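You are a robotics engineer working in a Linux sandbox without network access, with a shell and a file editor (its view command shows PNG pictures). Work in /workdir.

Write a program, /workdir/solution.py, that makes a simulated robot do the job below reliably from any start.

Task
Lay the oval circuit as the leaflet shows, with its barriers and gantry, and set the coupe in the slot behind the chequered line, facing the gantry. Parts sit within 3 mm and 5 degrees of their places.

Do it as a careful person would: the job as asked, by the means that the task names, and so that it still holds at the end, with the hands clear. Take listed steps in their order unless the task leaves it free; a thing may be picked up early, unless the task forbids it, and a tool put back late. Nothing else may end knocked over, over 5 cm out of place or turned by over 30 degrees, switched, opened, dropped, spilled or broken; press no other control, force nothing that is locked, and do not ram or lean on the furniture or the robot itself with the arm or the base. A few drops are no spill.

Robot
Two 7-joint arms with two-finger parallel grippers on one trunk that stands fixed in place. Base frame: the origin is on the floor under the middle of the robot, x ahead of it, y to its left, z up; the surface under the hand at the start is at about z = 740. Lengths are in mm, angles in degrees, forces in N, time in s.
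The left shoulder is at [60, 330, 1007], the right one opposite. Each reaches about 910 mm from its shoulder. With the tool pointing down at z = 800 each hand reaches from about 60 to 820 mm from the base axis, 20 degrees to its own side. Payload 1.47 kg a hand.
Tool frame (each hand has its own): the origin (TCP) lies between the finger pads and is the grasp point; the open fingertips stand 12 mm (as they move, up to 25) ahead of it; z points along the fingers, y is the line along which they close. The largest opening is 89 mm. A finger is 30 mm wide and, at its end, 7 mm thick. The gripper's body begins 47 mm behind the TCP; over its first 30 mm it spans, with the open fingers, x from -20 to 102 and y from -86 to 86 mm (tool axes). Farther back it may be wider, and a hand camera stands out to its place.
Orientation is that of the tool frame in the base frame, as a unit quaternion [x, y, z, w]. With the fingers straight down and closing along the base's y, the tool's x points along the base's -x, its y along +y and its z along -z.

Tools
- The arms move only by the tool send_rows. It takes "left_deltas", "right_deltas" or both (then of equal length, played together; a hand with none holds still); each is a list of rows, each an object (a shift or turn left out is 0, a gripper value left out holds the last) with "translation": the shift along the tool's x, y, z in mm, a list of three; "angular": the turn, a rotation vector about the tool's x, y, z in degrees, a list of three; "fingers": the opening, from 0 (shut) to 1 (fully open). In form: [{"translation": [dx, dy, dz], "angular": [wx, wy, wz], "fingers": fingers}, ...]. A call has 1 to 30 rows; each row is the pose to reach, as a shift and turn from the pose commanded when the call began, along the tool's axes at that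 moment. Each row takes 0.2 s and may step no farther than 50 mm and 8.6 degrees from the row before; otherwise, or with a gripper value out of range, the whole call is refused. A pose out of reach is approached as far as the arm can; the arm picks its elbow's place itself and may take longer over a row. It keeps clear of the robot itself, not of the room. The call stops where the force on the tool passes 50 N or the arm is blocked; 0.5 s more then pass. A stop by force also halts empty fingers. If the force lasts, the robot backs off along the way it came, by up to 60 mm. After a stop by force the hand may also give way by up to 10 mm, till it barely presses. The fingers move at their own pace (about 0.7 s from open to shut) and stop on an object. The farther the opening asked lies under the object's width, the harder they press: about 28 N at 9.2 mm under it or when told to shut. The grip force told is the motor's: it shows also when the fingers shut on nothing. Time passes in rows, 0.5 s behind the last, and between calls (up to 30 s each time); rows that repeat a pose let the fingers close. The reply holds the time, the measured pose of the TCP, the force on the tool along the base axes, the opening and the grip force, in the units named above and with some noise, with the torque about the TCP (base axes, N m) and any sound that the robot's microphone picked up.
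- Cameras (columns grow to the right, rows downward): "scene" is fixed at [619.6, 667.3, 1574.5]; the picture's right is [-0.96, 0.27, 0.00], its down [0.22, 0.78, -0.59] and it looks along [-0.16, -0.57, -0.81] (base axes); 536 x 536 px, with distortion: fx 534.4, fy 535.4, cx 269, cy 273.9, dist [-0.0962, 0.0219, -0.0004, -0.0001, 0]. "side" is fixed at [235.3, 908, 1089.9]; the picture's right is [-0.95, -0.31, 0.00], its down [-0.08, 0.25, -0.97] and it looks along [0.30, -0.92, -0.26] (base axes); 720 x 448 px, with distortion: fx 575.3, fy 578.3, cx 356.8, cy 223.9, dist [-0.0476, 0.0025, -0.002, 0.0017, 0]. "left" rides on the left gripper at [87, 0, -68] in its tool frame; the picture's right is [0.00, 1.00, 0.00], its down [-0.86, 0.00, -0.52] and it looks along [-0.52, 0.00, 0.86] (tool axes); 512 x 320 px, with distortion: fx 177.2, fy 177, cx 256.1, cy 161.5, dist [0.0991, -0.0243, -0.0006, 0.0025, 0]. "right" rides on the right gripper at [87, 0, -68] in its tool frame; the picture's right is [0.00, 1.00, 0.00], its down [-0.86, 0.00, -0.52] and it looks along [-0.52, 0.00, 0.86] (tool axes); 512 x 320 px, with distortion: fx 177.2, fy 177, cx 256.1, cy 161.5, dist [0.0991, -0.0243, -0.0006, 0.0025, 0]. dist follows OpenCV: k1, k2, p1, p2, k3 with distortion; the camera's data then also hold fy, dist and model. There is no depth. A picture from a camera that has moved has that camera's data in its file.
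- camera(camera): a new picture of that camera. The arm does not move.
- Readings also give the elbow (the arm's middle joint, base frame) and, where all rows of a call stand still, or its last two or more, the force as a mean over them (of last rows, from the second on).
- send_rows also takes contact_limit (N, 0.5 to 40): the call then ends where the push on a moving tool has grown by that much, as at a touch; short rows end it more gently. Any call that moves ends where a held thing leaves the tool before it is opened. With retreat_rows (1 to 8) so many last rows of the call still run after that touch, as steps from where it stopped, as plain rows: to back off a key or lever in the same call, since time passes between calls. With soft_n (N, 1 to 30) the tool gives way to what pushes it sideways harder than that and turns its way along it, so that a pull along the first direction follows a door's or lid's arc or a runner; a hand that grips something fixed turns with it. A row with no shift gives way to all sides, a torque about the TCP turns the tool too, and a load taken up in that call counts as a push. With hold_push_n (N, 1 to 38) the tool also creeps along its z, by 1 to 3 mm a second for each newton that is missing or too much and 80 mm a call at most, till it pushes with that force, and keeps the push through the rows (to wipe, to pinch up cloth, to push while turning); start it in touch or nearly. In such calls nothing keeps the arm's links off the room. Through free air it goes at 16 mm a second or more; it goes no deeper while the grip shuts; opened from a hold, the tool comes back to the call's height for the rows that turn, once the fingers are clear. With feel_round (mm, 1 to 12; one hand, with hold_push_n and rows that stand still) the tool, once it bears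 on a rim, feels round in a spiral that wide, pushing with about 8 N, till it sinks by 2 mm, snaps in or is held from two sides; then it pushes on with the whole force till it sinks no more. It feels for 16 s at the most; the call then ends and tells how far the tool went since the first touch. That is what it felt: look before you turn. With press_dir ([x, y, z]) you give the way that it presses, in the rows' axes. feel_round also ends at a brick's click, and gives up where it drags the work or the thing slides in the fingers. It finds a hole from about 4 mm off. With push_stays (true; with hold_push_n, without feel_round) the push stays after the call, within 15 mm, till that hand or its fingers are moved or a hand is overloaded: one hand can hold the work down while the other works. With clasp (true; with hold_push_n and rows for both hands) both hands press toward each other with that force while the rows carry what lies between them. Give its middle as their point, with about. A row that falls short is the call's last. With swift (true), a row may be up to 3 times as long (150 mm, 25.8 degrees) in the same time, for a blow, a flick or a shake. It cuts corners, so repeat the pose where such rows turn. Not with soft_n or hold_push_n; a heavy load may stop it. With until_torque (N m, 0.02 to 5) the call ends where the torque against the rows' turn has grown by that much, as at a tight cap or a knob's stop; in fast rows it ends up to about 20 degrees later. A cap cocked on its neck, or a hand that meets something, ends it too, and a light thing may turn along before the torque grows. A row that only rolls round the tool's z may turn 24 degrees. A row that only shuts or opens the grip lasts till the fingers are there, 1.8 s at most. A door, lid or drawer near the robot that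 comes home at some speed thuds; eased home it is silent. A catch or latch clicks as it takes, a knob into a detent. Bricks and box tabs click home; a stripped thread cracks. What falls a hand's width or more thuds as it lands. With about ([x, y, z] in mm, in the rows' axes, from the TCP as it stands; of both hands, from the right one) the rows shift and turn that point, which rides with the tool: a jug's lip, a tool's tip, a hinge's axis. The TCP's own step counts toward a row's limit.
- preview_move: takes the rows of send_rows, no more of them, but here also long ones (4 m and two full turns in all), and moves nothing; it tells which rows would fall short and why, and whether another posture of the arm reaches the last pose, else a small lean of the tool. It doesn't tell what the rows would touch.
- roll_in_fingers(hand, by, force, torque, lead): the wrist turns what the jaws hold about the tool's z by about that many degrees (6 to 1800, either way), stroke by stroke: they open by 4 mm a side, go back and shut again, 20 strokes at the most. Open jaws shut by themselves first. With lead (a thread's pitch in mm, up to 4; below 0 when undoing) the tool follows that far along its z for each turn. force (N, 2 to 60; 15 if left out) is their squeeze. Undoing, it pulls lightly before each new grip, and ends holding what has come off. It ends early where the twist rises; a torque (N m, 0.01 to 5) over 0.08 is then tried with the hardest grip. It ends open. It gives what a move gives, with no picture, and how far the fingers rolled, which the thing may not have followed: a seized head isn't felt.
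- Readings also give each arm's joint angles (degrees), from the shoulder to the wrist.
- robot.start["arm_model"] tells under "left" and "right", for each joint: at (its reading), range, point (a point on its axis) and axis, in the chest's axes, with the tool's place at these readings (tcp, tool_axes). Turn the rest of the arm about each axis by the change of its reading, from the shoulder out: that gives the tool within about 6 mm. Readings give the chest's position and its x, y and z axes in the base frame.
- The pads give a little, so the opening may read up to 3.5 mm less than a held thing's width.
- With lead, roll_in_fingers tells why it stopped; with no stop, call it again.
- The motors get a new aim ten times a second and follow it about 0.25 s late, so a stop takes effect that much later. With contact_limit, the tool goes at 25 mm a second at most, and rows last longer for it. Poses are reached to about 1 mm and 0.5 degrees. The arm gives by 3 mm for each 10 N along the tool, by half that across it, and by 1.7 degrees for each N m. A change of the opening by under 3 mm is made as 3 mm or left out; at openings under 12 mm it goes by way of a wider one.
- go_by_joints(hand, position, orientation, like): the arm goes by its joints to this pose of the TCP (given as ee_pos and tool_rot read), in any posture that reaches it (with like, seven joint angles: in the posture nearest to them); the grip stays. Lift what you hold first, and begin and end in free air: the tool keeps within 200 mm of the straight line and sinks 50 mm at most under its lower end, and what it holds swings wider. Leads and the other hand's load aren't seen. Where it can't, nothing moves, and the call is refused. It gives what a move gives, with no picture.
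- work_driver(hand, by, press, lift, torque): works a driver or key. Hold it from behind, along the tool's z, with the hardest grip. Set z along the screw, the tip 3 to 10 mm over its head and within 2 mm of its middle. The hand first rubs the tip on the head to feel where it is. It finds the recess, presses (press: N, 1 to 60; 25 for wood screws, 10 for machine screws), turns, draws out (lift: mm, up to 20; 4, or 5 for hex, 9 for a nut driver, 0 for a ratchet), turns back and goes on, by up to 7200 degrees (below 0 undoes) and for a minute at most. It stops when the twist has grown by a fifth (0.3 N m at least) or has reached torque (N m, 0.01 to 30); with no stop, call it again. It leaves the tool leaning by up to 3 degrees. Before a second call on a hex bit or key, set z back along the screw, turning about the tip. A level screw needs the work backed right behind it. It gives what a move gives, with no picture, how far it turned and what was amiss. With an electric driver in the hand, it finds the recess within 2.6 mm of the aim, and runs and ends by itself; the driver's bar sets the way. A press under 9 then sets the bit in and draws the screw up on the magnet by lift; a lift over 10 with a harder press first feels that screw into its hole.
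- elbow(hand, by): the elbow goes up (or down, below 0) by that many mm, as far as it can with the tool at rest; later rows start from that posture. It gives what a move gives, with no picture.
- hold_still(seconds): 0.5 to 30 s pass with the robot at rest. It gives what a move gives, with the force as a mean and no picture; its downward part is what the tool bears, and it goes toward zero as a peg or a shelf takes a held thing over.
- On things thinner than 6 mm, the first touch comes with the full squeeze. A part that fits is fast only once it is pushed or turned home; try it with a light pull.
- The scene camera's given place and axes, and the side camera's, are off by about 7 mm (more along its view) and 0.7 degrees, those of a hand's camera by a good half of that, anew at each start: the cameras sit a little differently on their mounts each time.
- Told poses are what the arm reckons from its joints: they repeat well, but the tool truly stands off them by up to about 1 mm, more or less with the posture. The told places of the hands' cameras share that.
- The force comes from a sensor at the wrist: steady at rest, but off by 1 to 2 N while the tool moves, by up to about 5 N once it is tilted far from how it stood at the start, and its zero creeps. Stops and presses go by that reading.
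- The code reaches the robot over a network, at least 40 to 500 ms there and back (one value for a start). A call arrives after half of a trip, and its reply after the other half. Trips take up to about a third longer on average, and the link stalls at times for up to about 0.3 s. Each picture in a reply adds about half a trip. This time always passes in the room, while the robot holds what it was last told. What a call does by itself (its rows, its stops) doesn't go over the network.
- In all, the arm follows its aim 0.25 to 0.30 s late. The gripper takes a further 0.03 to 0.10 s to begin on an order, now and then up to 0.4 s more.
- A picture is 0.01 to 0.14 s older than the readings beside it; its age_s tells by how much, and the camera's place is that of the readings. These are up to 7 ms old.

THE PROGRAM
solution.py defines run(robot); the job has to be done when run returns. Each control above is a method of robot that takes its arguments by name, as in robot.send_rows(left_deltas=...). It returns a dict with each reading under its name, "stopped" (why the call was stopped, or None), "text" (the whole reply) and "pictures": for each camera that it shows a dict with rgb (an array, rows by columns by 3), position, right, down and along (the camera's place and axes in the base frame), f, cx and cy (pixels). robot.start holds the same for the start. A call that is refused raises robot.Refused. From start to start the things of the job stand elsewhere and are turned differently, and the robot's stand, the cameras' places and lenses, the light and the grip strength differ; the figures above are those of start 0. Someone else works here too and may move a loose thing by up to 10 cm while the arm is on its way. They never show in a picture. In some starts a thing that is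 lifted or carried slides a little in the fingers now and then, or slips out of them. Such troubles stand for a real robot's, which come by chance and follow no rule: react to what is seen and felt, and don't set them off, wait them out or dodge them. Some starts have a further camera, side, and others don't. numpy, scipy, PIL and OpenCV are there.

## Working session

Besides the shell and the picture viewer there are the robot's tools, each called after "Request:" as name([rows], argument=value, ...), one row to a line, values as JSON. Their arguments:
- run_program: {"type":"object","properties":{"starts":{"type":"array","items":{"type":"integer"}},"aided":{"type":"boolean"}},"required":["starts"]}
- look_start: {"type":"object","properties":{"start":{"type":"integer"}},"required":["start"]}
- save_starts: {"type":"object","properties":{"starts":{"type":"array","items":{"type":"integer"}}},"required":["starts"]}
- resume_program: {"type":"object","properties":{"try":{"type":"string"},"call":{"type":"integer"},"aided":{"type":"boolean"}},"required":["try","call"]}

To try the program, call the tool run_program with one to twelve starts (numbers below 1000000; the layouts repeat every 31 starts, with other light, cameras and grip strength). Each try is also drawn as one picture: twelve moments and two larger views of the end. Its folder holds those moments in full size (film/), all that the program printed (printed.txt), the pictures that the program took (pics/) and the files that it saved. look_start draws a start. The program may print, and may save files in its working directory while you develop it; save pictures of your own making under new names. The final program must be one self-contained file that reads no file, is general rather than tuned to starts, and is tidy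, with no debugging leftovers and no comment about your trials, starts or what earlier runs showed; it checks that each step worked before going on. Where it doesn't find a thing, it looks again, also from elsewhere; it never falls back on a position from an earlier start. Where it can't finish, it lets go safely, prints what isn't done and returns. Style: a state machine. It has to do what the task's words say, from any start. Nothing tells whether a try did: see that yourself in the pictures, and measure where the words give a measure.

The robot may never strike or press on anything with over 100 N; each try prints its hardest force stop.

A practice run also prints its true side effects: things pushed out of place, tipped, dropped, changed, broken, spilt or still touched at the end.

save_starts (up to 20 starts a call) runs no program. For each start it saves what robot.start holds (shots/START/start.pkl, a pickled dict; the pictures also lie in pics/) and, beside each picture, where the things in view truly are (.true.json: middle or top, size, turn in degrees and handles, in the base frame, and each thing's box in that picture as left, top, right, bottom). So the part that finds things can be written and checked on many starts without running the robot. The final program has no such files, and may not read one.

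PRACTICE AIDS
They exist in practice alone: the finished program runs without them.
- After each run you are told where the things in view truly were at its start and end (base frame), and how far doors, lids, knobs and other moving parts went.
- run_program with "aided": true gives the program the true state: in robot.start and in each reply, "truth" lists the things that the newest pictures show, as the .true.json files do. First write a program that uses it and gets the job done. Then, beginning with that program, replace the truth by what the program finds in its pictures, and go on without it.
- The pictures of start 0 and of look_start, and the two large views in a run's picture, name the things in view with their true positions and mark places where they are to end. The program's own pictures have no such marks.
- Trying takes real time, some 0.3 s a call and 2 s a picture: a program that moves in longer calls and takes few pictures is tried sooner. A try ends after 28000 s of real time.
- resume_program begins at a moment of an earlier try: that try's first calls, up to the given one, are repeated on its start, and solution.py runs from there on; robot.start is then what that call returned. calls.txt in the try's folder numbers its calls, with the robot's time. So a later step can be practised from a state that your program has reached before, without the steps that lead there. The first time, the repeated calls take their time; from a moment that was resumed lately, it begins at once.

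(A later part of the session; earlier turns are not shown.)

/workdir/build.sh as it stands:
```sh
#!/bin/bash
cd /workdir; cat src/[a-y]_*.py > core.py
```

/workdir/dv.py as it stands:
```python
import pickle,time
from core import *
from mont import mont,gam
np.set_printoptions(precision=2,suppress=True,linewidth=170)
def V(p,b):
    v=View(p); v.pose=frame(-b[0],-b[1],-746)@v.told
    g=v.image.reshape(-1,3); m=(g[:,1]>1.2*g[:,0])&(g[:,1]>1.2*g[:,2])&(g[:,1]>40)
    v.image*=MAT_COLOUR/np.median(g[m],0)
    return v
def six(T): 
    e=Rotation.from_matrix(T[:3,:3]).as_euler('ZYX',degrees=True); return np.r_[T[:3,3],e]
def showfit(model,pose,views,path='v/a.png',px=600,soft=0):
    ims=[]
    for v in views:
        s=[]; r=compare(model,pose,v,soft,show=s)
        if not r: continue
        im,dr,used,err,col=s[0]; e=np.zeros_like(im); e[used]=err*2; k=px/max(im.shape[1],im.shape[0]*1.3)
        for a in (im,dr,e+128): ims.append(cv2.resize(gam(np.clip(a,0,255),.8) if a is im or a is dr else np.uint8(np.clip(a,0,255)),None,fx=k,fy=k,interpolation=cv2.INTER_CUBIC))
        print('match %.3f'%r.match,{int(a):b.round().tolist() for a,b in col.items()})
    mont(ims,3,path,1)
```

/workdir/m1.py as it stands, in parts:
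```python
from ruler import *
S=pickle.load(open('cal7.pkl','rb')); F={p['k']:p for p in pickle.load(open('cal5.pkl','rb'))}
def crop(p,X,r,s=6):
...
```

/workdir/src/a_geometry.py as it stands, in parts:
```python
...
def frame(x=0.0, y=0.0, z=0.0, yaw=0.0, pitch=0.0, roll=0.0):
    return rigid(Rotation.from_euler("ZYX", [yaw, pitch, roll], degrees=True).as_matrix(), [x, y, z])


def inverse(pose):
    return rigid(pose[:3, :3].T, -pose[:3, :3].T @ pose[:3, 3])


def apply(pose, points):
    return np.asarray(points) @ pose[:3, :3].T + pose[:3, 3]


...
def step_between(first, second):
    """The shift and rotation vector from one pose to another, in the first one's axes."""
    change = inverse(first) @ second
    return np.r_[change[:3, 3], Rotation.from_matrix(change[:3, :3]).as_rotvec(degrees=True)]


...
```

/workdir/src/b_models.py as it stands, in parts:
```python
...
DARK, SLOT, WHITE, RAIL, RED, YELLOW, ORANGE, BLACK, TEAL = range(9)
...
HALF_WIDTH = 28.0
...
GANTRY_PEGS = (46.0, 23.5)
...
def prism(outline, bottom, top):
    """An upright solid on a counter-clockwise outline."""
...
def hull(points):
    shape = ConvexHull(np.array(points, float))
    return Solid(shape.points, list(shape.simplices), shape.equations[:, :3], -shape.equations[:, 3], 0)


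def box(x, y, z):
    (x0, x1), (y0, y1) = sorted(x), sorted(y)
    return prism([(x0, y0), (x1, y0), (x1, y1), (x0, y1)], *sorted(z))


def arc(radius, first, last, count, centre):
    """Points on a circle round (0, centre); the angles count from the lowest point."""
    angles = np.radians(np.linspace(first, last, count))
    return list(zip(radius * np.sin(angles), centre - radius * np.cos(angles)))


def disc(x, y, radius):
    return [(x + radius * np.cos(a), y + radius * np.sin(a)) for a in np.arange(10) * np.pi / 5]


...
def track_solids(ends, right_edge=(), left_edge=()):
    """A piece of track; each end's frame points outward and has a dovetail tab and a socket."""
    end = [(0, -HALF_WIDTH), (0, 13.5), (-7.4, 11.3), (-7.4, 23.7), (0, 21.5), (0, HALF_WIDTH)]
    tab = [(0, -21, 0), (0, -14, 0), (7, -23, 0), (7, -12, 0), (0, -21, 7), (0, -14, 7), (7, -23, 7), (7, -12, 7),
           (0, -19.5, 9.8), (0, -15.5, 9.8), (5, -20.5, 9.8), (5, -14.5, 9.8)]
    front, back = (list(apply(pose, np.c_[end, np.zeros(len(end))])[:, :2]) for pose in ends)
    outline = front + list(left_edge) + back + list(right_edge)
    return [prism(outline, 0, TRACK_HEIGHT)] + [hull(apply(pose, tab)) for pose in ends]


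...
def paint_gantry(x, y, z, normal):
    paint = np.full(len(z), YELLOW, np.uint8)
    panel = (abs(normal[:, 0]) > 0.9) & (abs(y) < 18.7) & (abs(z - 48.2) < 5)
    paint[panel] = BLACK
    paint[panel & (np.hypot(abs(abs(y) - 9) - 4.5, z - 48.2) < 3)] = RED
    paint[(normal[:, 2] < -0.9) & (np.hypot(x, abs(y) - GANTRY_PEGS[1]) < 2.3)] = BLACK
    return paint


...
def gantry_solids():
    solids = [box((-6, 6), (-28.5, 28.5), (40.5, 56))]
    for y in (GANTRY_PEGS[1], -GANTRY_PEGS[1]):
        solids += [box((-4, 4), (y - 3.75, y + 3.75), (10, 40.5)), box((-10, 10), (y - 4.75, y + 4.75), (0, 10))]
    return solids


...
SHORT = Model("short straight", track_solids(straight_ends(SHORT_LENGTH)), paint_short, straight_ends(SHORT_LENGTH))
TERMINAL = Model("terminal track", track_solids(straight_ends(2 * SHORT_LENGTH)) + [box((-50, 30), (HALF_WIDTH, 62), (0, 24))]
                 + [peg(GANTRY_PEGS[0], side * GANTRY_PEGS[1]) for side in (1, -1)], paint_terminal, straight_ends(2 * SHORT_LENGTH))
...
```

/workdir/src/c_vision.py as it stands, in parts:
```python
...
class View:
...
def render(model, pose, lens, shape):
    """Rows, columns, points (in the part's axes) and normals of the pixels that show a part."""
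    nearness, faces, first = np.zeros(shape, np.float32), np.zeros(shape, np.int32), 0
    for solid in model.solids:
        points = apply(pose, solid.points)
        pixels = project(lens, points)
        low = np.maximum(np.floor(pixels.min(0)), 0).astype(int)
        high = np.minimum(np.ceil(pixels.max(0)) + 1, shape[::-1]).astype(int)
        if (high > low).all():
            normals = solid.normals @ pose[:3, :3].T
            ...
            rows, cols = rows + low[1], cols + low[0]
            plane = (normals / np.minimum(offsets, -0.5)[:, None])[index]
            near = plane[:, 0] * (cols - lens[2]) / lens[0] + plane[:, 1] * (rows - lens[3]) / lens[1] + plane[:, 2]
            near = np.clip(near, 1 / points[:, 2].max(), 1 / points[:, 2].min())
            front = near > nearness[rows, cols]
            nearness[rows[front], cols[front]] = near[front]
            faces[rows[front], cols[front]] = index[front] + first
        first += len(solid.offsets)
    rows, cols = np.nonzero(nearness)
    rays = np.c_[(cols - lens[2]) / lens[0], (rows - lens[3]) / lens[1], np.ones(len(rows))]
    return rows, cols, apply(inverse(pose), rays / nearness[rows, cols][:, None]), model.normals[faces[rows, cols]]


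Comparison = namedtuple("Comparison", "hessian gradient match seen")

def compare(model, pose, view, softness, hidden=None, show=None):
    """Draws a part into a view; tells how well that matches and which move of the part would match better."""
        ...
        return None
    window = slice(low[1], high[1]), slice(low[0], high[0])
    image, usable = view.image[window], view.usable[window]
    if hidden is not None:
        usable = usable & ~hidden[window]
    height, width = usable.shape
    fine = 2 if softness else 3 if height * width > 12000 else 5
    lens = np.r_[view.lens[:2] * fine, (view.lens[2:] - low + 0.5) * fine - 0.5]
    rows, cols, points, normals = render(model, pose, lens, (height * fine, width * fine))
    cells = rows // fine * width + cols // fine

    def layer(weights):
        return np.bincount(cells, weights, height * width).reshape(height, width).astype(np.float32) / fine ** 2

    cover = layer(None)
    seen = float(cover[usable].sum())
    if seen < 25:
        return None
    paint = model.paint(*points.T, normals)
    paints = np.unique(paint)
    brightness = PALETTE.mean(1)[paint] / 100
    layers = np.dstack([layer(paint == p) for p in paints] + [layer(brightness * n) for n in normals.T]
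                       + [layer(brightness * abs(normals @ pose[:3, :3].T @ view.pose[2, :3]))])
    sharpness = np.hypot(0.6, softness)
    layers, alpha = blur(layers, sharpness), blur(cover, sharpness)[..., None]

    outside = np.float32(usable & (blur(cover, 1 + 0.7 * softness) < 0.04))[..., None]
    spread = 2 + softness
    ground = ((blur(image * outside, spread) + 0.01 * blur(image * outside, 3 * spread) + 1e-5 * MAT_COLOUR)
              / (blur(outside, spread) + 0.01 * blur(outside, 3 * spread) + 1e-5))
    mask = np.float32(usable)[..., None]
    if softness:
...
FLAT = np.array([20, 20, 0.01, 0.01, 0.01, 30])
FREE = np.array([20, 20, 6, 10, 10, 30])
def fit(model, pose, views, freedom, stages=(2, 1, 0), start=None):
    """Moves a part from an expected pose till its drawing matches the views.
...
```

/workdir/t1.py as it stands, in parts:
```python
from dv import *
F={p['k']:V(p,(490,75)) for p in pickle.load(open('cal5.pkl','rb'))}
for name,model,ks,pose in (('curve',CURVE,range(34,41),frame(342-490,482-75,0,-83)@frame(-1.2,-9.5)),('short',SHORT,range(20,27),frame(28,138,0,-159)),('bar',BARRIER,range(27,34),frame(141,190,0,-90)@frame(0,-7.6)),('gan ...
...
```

View /workdir/v/curve.png

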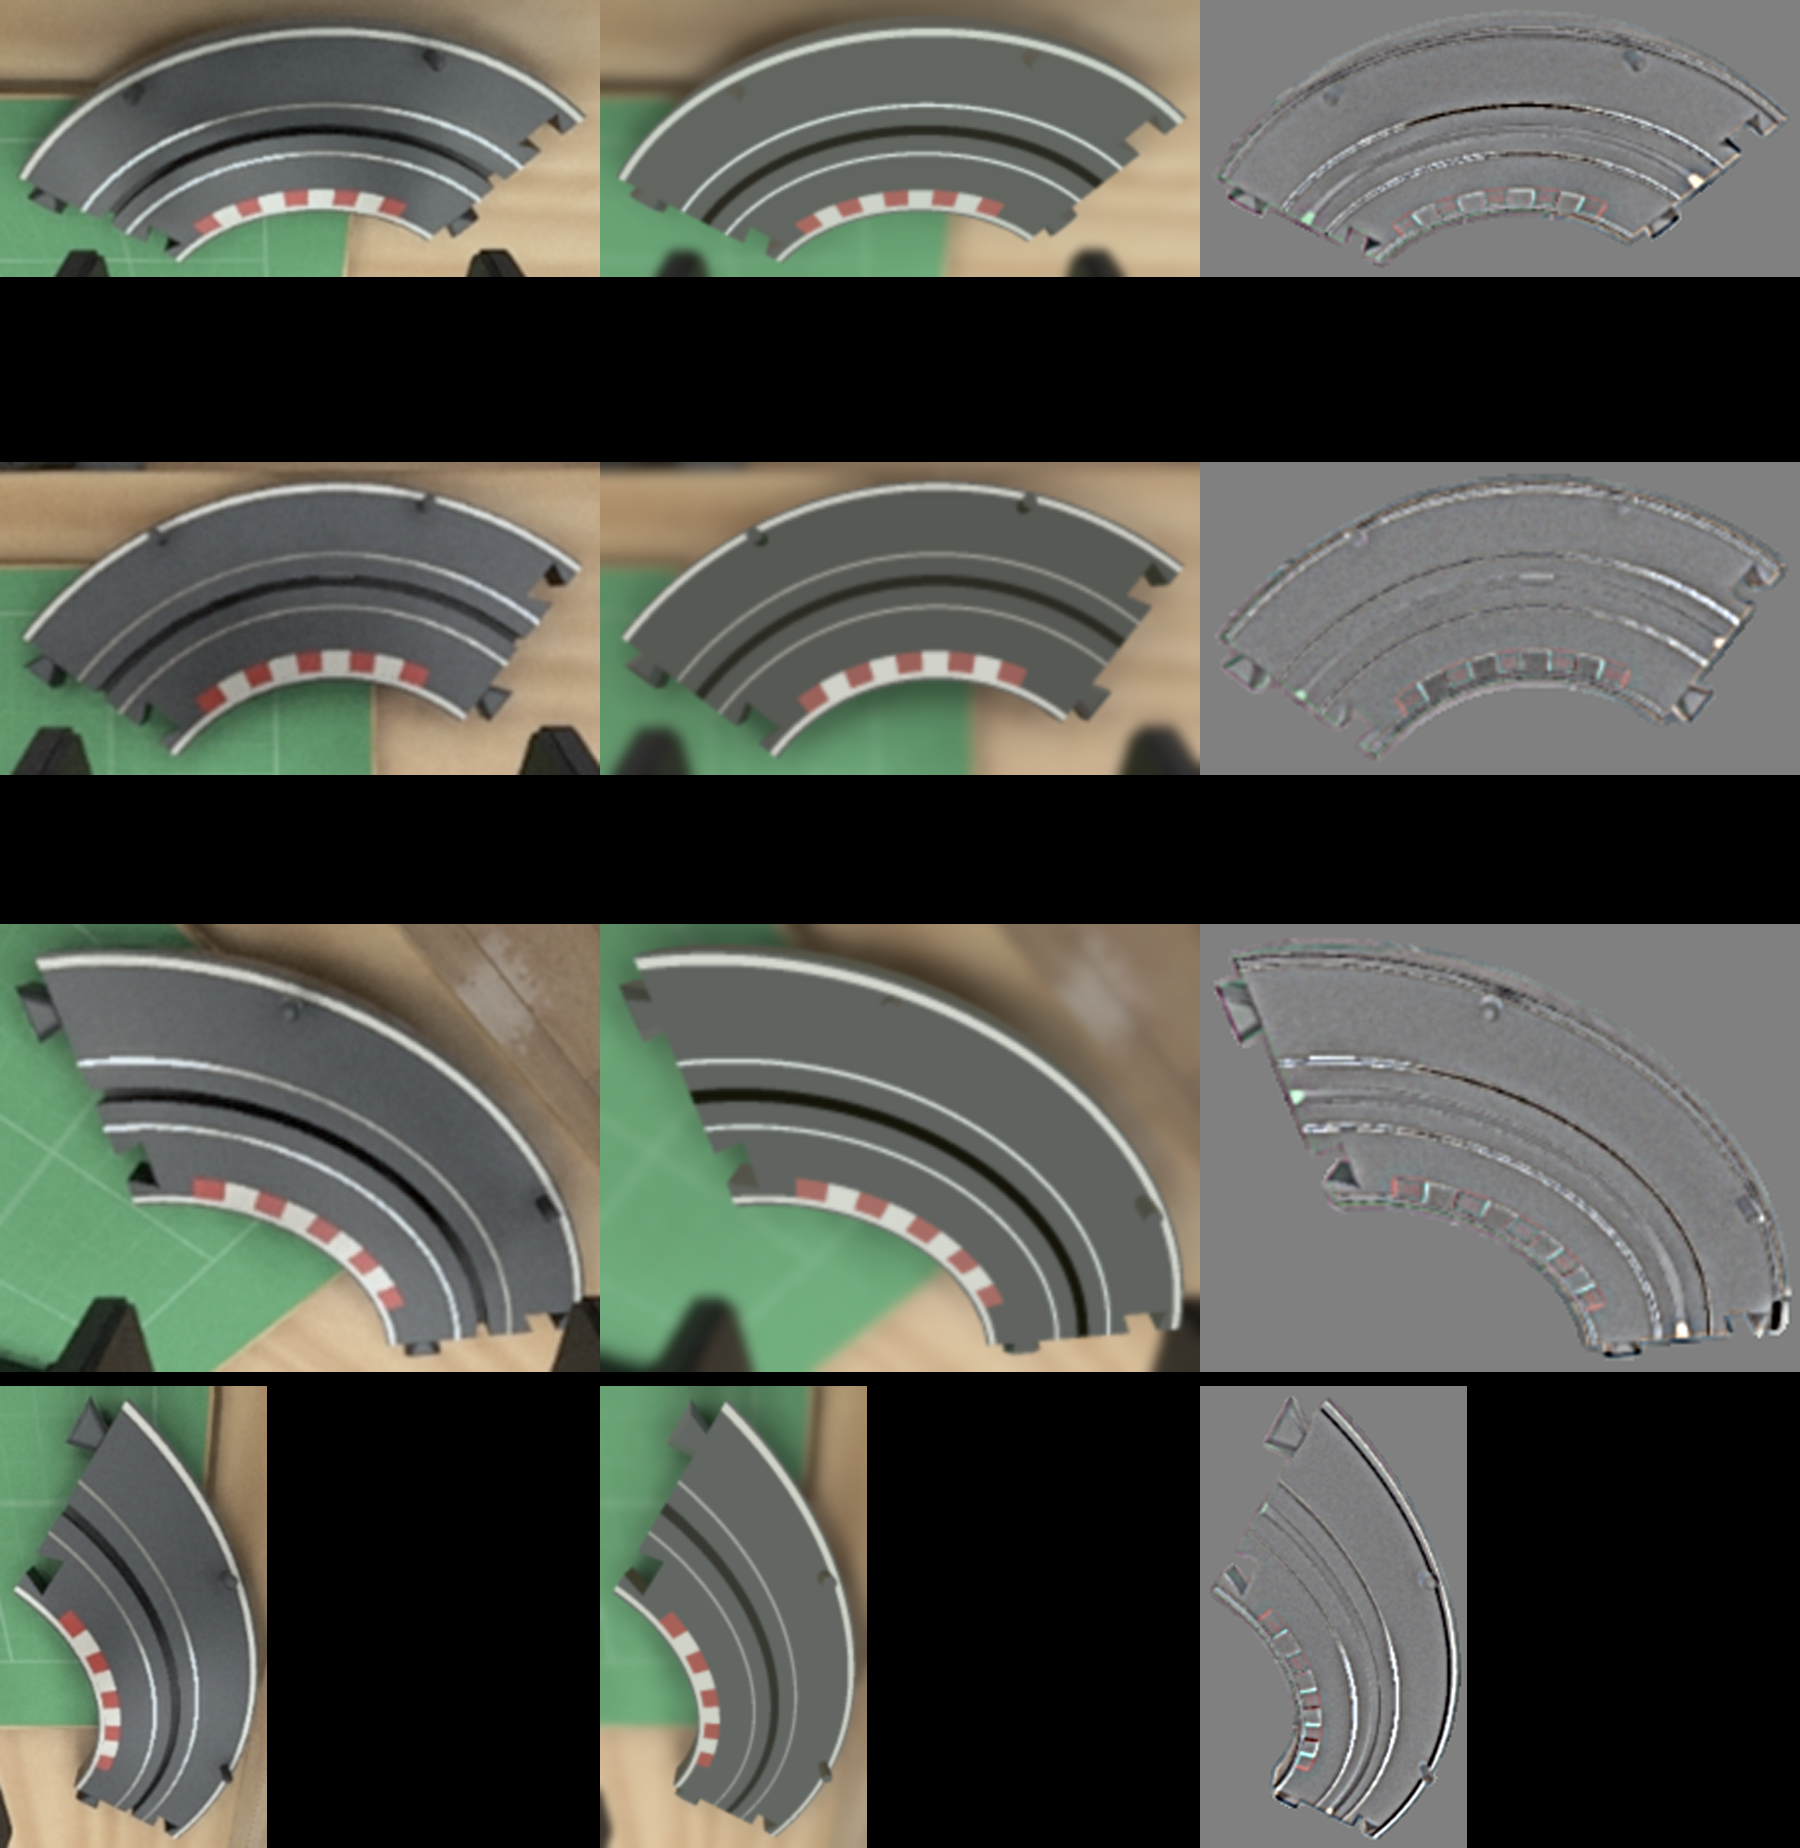

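View /workdir/v/term.png

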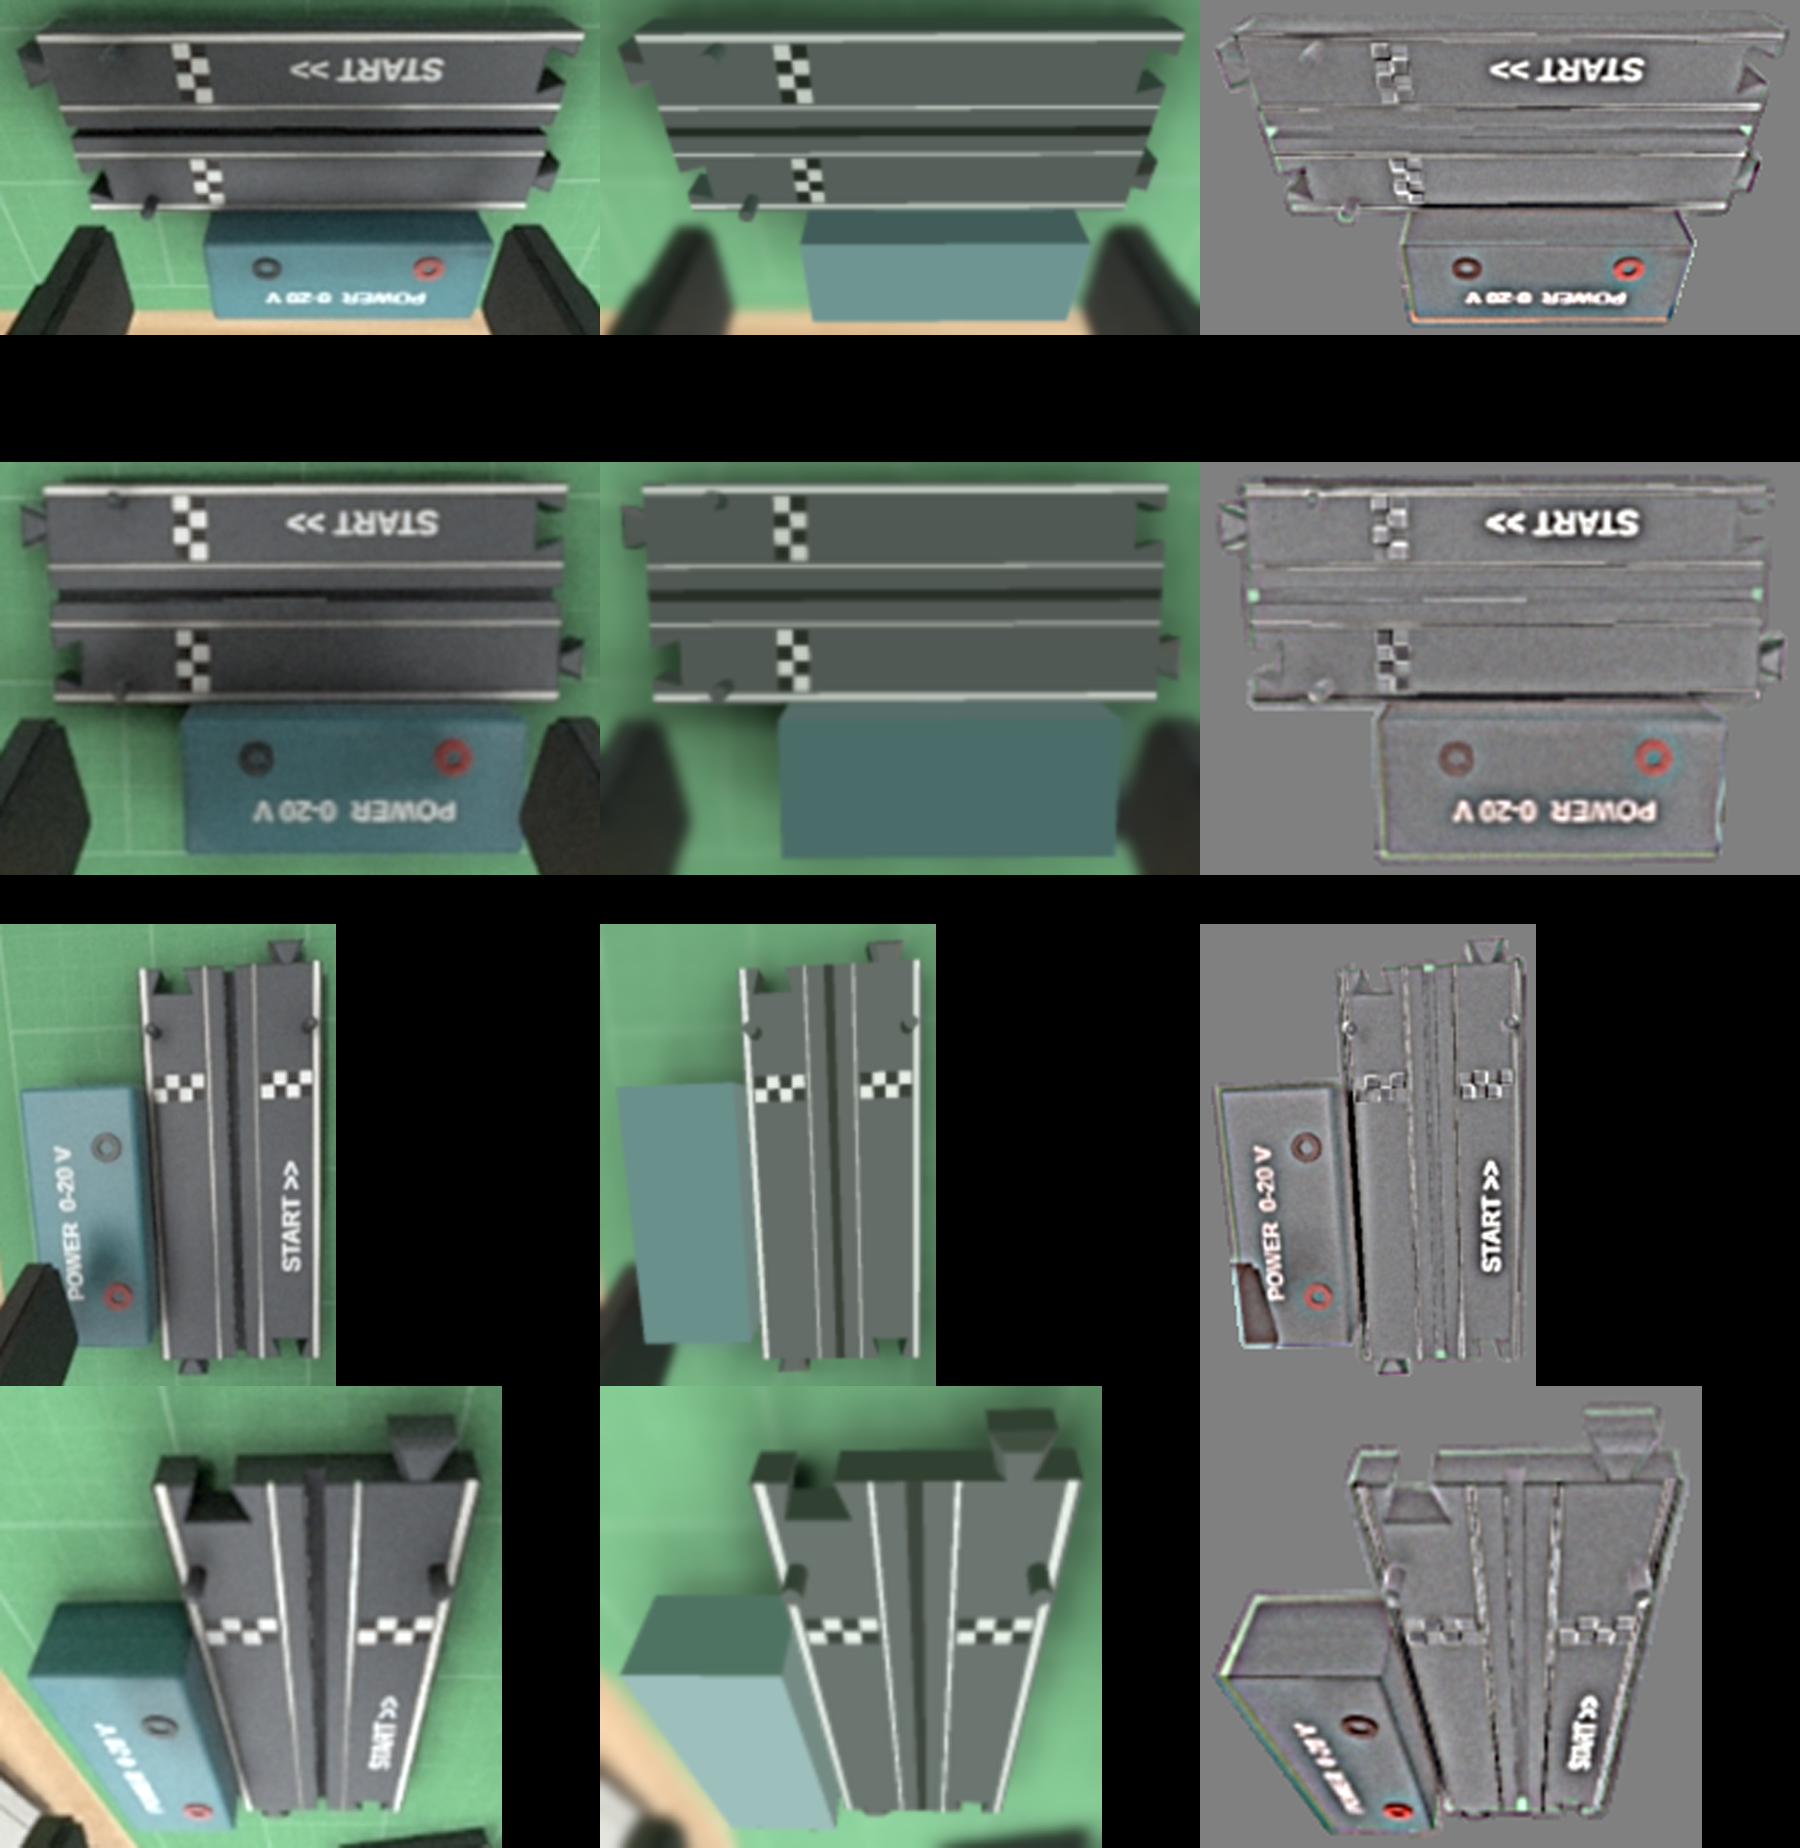

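View /workdir/v/gantry.png

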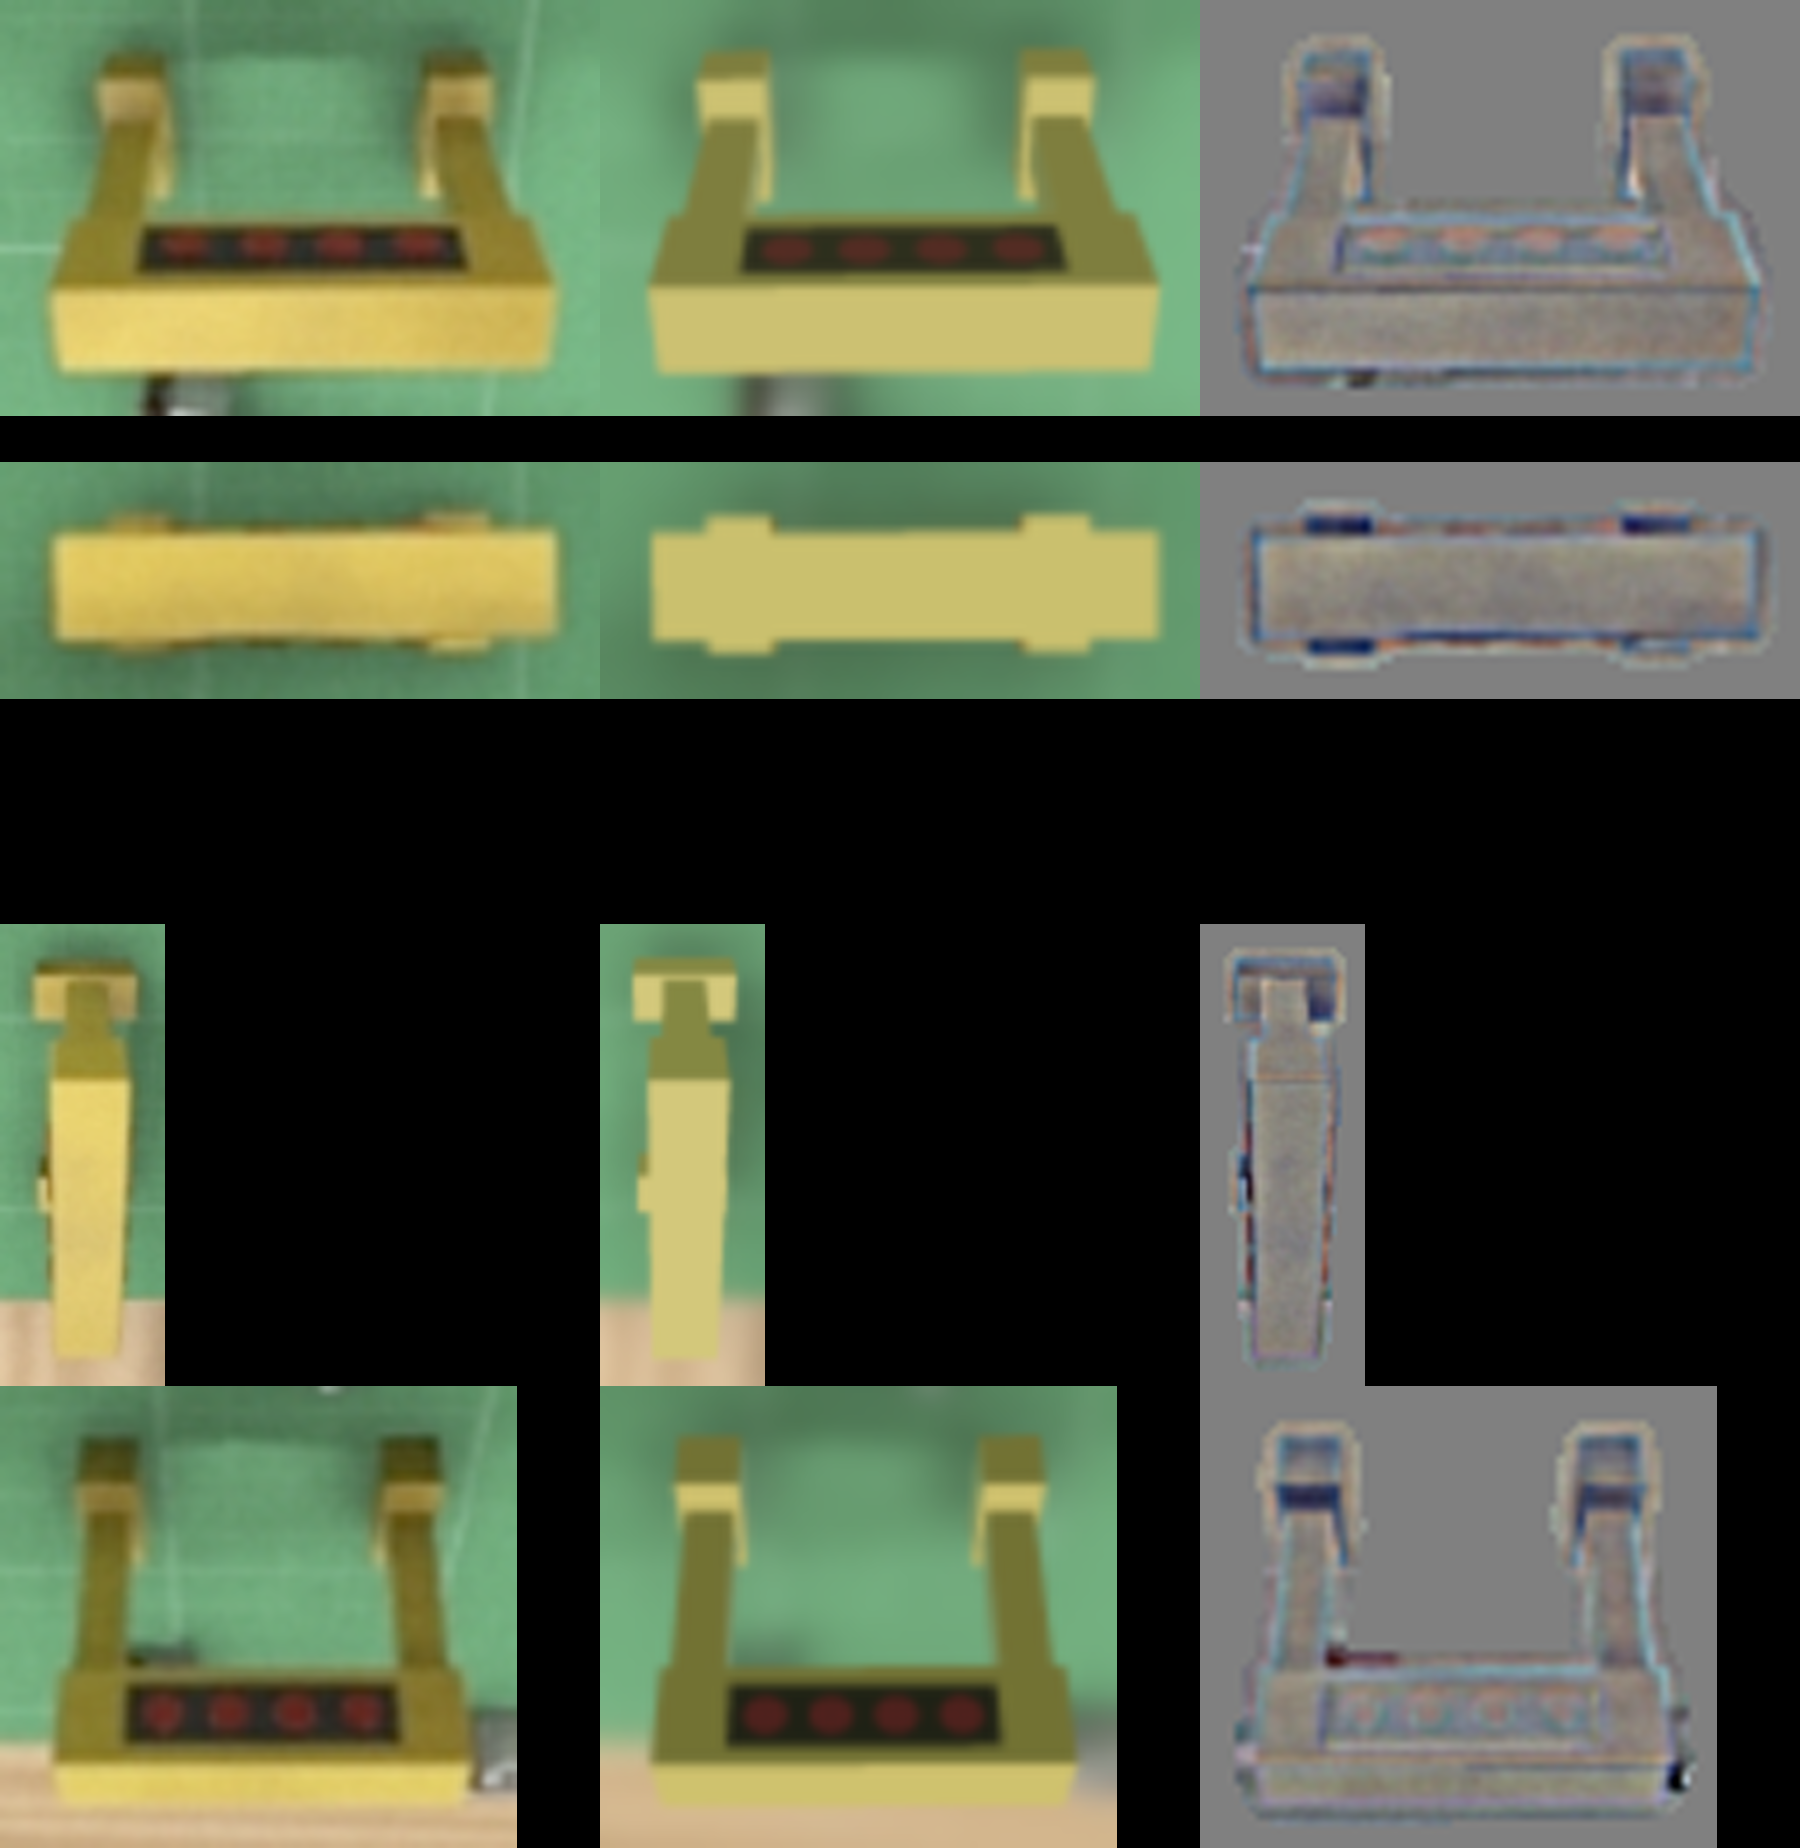

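```bash
cd /workdir; python - <<'E'
s=open('src/c_vision.py').read()
s=s.replace('''    rows, cols = np.nonzero(nearness)
    rays = np.c_[(cols - lens[2]) / lens[0], (rows - lens[3]) / lens[1], np.ones(len(rows))]
    return rows, cols, apply(inverse(pose), rays / nearness[rows, cols][:, None]), model.normals[faces[rows, cols]]
''','''    rows, cols = np.nonzero(nearness)
    inner = cv2.erode(np.uint8(nearness > 0), cv2.getStructuringElement(cv2.MORPH_CROSS, (3, 3)))
    rays = np.c_[(cols - lens[2]) / lens[0], (rows - lens[3]) / lens[1], np.ones(len(rows))]
    points = apply(inverse(pose), rays / nearness[rows, cols][:, None])
    return rows, cols, 0.5 + 0.5 * inner[rows, cols], points, model.normals[faces[rows, cols]]
''')
s=s.replace('"""Rows, columns, points (in','"""Rows, columns, covered shares, points (in')
s=s.replace("rows, cols, points, normals = render(","rows, cols, share, points, normals = render(")
s=s.replace("np.bincount(cells, weights, height","np.bincount(cells, weights * share, height").replace("cover = layer(None)","cover = layer(1)")
s=s.replace('''    layers = np.dstack([layer(paint == p) for p in paints] + [layer(brightness * n) for n in normals.T]
                       + [layer(brightness * abs(normals @ pose[:3, :3].T @ view.pose[2, :3]))])
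''','''    shades = list(normals.T) + [normals[:, 2] * (points[:, 2] / model.corners[:, 2].max() - 1)]
    layers = np.dstack([layer(paint == p) for p in paints] + [layer(brightness * shade) for shade in shades])
''')
open('src/c_vision.py','w').write(s)
s=open('src/b_models.py').read()
s=s.replace('''    paint[panel & (np.hypot(abs(abs(y) - 9) - 4.5, z - 48.2) < 3)] = RED
''','''    paint[(abs(x) > 6.1) & (z > 40)] = RED
''')
s=s.replace('''    for y in (GANTRY_PEGS[1], -GANTRY_PEGS[1]):
''','''    solids += [hull([(x, y, z) for y, z in disc(lamp, 48.2, 3.0) for x in (-6.9, 6.9)]) for lamp in (-13.5, -4.5, 4.5, 13.5)]
    for y in (GANTRY_PEGS[1], -GANTRY_PEGS[1]):
''')
s=s.replace("end = [(0, -HALF_WIDTH), (0, 13.5), (-7.4, 11.3), (-7.4, 23.7), (0, 21.5), (0, HALF_WIDTH)]","end = [(-0.1, -HALF_WIDTH), (-0.1, 13.5), (-7.4, 11.3), (-7.4, 23.7), (-0.1, 21.5), (-0.1, HALF_WIDTH)]")
open('src/b_models.py','w').write(s)
E
./build.sh
cat > tune.py <<'E'
import sys,re
from dv import *
import core
F={p['k']:V(p,(490,75)) for p in pickle.load(open('cal5.pkl','rb'))}
S=[V(p,(490,-25)) for p in pickle.load(open('cal7.pkl','rb'))]
base=open('src/a_geometry.py').read(); src=open('src/b_models.py').read()
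sets={'CURVE':[([F[k] for k in (34,35,36,39)],frame(342-490,482-75,0,-83)@frame(-1.2,-9.5))],
'SHORT':[([F[k] for k in (20,21,22,25,26)],frame(28,138,0,-159))],
'BARRIER':[([F[k] for k in (27,28,29,32,33)],frame(141,190,0,-90)@frame(0,-7.6)),([S[k] for k in (10,24)],frame(141,-190,0,-90)@frame(0,-7.6))],
'GANTRY':[([F[k] for k in (41,42,43,46,47,48)],frame(75,365,0,0)),([S[k] for k in (11,12,13,14,15)],frame(75,365,0,0))],
'TERMINAL':[([F[k] for k in (9,10,14,15,18,19)],frame(75,0,0,-90))],
'COUPE':[([S[k] for k in range(10)],frame(75,-366,5,-90))]}
def model(text,name):
    g=dict(vars(core)); exec(text,g); return g[name]
def cost(m,data):
    c=0
    for vs,pose in data:
        H=np.diag(1/FLAT**2); G=0; 
        for v in vs:
            s=[]; r=compare(m,pose,v,0,show=s)
            if r: c+=np.log1p((s[0][3]**2).sum(1)/15**2).sum()-np.log1p(0)*0
    return c
def tune(name,params,rounds=2):
    """params: list of (template old with @ marker, value, step) lists"""
    text=src
    for i,(pats,v,st) in enumerate(params):
        for pat in pats:
            old=pat.replace('@','%g'%v if '%g'%v+'.0' not in pat else '%g'%v)
            if old not in text: old=pat.replace('@','%.1f'%v)
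            assert old in text,old
            text=text.replace(old,pat.replace('@','<<%d>>'%i))
    vals=[p[1] for p in params]
    mk=lambda vals: model(re.sub(r'<<(\d+)>>',lambda m:repr(float(vals[int(m.group(1))])),text),name)
    data=sets[name]
    for r in range(rounds):
        data=[(vs,fit(mk(vals),pose,vs,FLAT).pose) for vs,pose in data]
        for i,(pats,v,st) in enumerate(params):
            xs=np.arange(-2,3)*st; cs=[]
            for x in xs:
                w=list(vals); w[i]+=x; cs.append(cost(mk(w),data))
            a,b,c=np.polyfit(xs,cs,2); d=np.clip(-b/2/a,-2*st,2*st) if a>0 else xs[np.argmin(cs)]
            vals[i]+=d
    for (pats,v,st),w in zip(params,vals): print(name,pats[0][:60],v,'->',round(w,2))
    for vs,pose in data:
        f=fit(mk(vals),pose,vs,FREE); print(six(f.pose),f.match)
        for v in vs: print('    ',step_between(f.pose,fit(mk(vals),f.pose,[v],FREE,(0,)).pose))
tr=[(['(across < @)'],1.5,.15),(['abs(across - @) < 0.4'],7.4,.1),(['abs(across - @) < 0.9'],26.4,.1),(['>>) < @)] = RAIL'],.4,.08),(['>>) < @)] = WHITE'],.9,.1),(['HALF_WIDTH = @'],28.0,.15),(['TRACK_HEIGHT = @'],10.0,.1)]
tre=[(['(-@, -HALF_WIDTH), (-@, 13.5)','(-@, 21.5), (-@, HALF_WIDTH)'],.1,.15),(['(-@, 11.3), (-@, 23.7)'],7.4,.2)]
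J={'SHORT':tr+tre,'CURVE':tr+tre+[(['CURVE_RADIUS - y)) / @)'],6.7,.03),(['(radius > @)'],59.5,.2),(['(radius < @)'],65,.2),(['arc(@, -20'],108.5,.3),(['>>, -@, @, 2'],20,.2),(['TRACK_HEIGHT + @'],7.6,.3),(['disc(x, y, @)'],2.0,.15)],
'TERMINAL':tr+tre+[(['abs(x - @) < 4)','(x > @))'],28.8,.15),(['box((-@, 30)'],50,.3),(['>>, @), (HALF'],30,.3),(['), (HALF_WIDTH, @)'],62,.3),(['>>), (0, @))'],24,.3),(['GANTRY_PEGS = (@,'],46.0,.2),(['>>, @)\nCOUPE_P'],23.5,.2)],
'BARRIER':[(['BARRIER_RADIUS + @, -24','BARRIER_RADIUS - @, 24'],1.2,.1),(['>>, -@, @, 17','>>, @, -@, 17'],24,.15),(['BARRIER_RADIUS = @'],113.2,1),(['prism(wall, 0, @)'],16,.15),(['4.5), (0, @))'],14,.2),(['side * x - @, side * x + @'],4.5,.15),(['(y - @, y + @), (0, <<'],4.5,.15),(['BARRIER_HOLE = (@,'],37.1,.15),(['>>, @)\nGANTRY'],11.25,.15),(['abs(z - @) - 3.2'],9.3,.2),(['>>) - @) < 1.7'],3.2,.15),(['>>) < @)] = RED'],1.7,.15),(['HOLE[1]) < @)'],2.2,.15)],
'GANTRY':[(['box((-@, @), (-28.5'],6,.15),(['(-@, @), (40.5'],28.5,.15),(['(@, 56))]','(10, @))'],40.5,.3),(['>>, @))]\n    solids +='],56,.2),(['box((-@, @), (y - 3.75'],4,.15),(['y - @, y + @), (10'],3.75,.15),(['box((-@, @), (y - 4.75'],10,.15),(['y - @, y + @), (0, 10)'],4.75,.15),(['>>), (0, @))]\n    return solids','>>), (@, <<2'],10,.2),(['>>, @)\nCOUPE_P'.replace('>>','46.0')],23.5,.15),(['(abs(y) < @) & (abs(z - 48.2'],18.7,.2),(['abs(z - @) < 5)','disc(lamp, @,'],48.2,.2),(['>>) < @)\n    paint[panel'],5,.2),(['>>, @) for x in (-6.9'],3.0,.2),(['for x in (-@, @)]) for lamp'],6.9,.2)],
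'COUPE':[(['abs(y - @) < 1.25'],1.95,.1),(['>>) < @) & (x < 34.1'],1.25,.1),(['(x < @)] = BLACK'],34.1,.3),(['(y < @) & ((abs'],7.8,.2),(['abs(x + @) < 3.75'],19.05,.2),(['abs(x - @) < 3))'],.5,.2),(['(abs(x + @) < 3.4)','(abs(x + @) < 2.1)'],8,.2),(['(-21, @, 3, 13.3), (13, @,'],16,.2),(['>>, 3, @), (13,'],13.3,.3),(['>>, 3, @),\n'],13.4,.3),(['(25, 15, 3, @)'],11.6,.3),(['(31, 12.5, 3.3, @)'],9.8,.3),(['(35, 7.5, 4, @)'],7.6,.3),(['(-35, 11.5, 4, @)'],10.8,.3),(['(-22.8, 8.2, @)'],16,.3),(['(-15.3, 8.2, @)'],18.4,.3),(['(-9, 8.2, @)'],19.3,.3),(['(-2.5, 8.2, @)'],19.2,.3)]}
for n in sys.argv[1:]: tune(n,J[n])
E
export OMP_NUM_THREADS=1; (python tune.py SHORT BARRIER GANTRY COUPE > /tmp/a.txt 2>&1 &  python tune.py CURVE TERMINAL > /tmp/b.txt 2>&1; wait); cat /tmp/a.txt /tmp/b.txt
```

```text
Traceback (most recent call last):
  File "/workdir/tune.py", line 54, in <module>
    for n in sys.argv[1:]: tune(n,J[n])
                           ~~~~^^^^^^^^
  File "/workdir/tune.py", line 36, in tune
    data=[(vs,fit(mk(vals),pose,vs,FLAT).pose) for vs,pose in data]
                  ~~^^^^^^
  File "/workdir/tune.py", line 33, in <lambda>
    mk=lambda vals: model(re.sub(r'<<(\d+)>>',lambda m:repr(float(vals[int(m.group(1))])),text),name)
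                    ~~~~~^^^^^^^^^^^^^^^^^^^^^^^^^^^^^^^^^^^^^^^^^^^^^^^^^^^^^^^^^^^^^^^^^^^^^^^^^^^^
  File "/workdir/tune.py", line 14, in model
    g=dict(vars(core)); exec(text,g); return g[name]
                        ~~~~^^^^^^^^
  File "<string>", line 12
    TRACK_HEIGHT = 10.0.0
                       ^^
SyntaxError: invalid syntax
Traceback (most recent call last):
  File "/workdir/tune.py", line 54, in <module>
    for n in sys.argv[1:]: tune(n,J[n])
                           ~~~~^^^^^^^^
  File "/workdir/tune.py", line 36, in tune
    data=[(vs,fit(mk(vals),pose,vs,FLAT).pose) for vs,pose in data]
                  ~~^^^^^^
  File "/workdir/tune.py", line 33, in <lambda>
    mk=lambda vals: model(re.sub(r'<<(\d+)>>',lambda m:repr(float(vals[int(m.group(1))])),text),name)
                    ~~~~~^^^^^^^^^^^^^^^^^^^^^^^^^^^^^^^^^^^^^^^^^^^^^^^^^^^^^^^^^^^^^^^^^^^^^^^^^^^^
  File "/workdir/tune.py", line 14, in model
    g=dict(vars(core)); exec(text,g); return g[name]
                        ~~~~^^^^^^^^
  File "<string>", line 12
    TRACK_HEIGHT = 10.0.0
                       ^^
SyntaxError: invalid syntax
```

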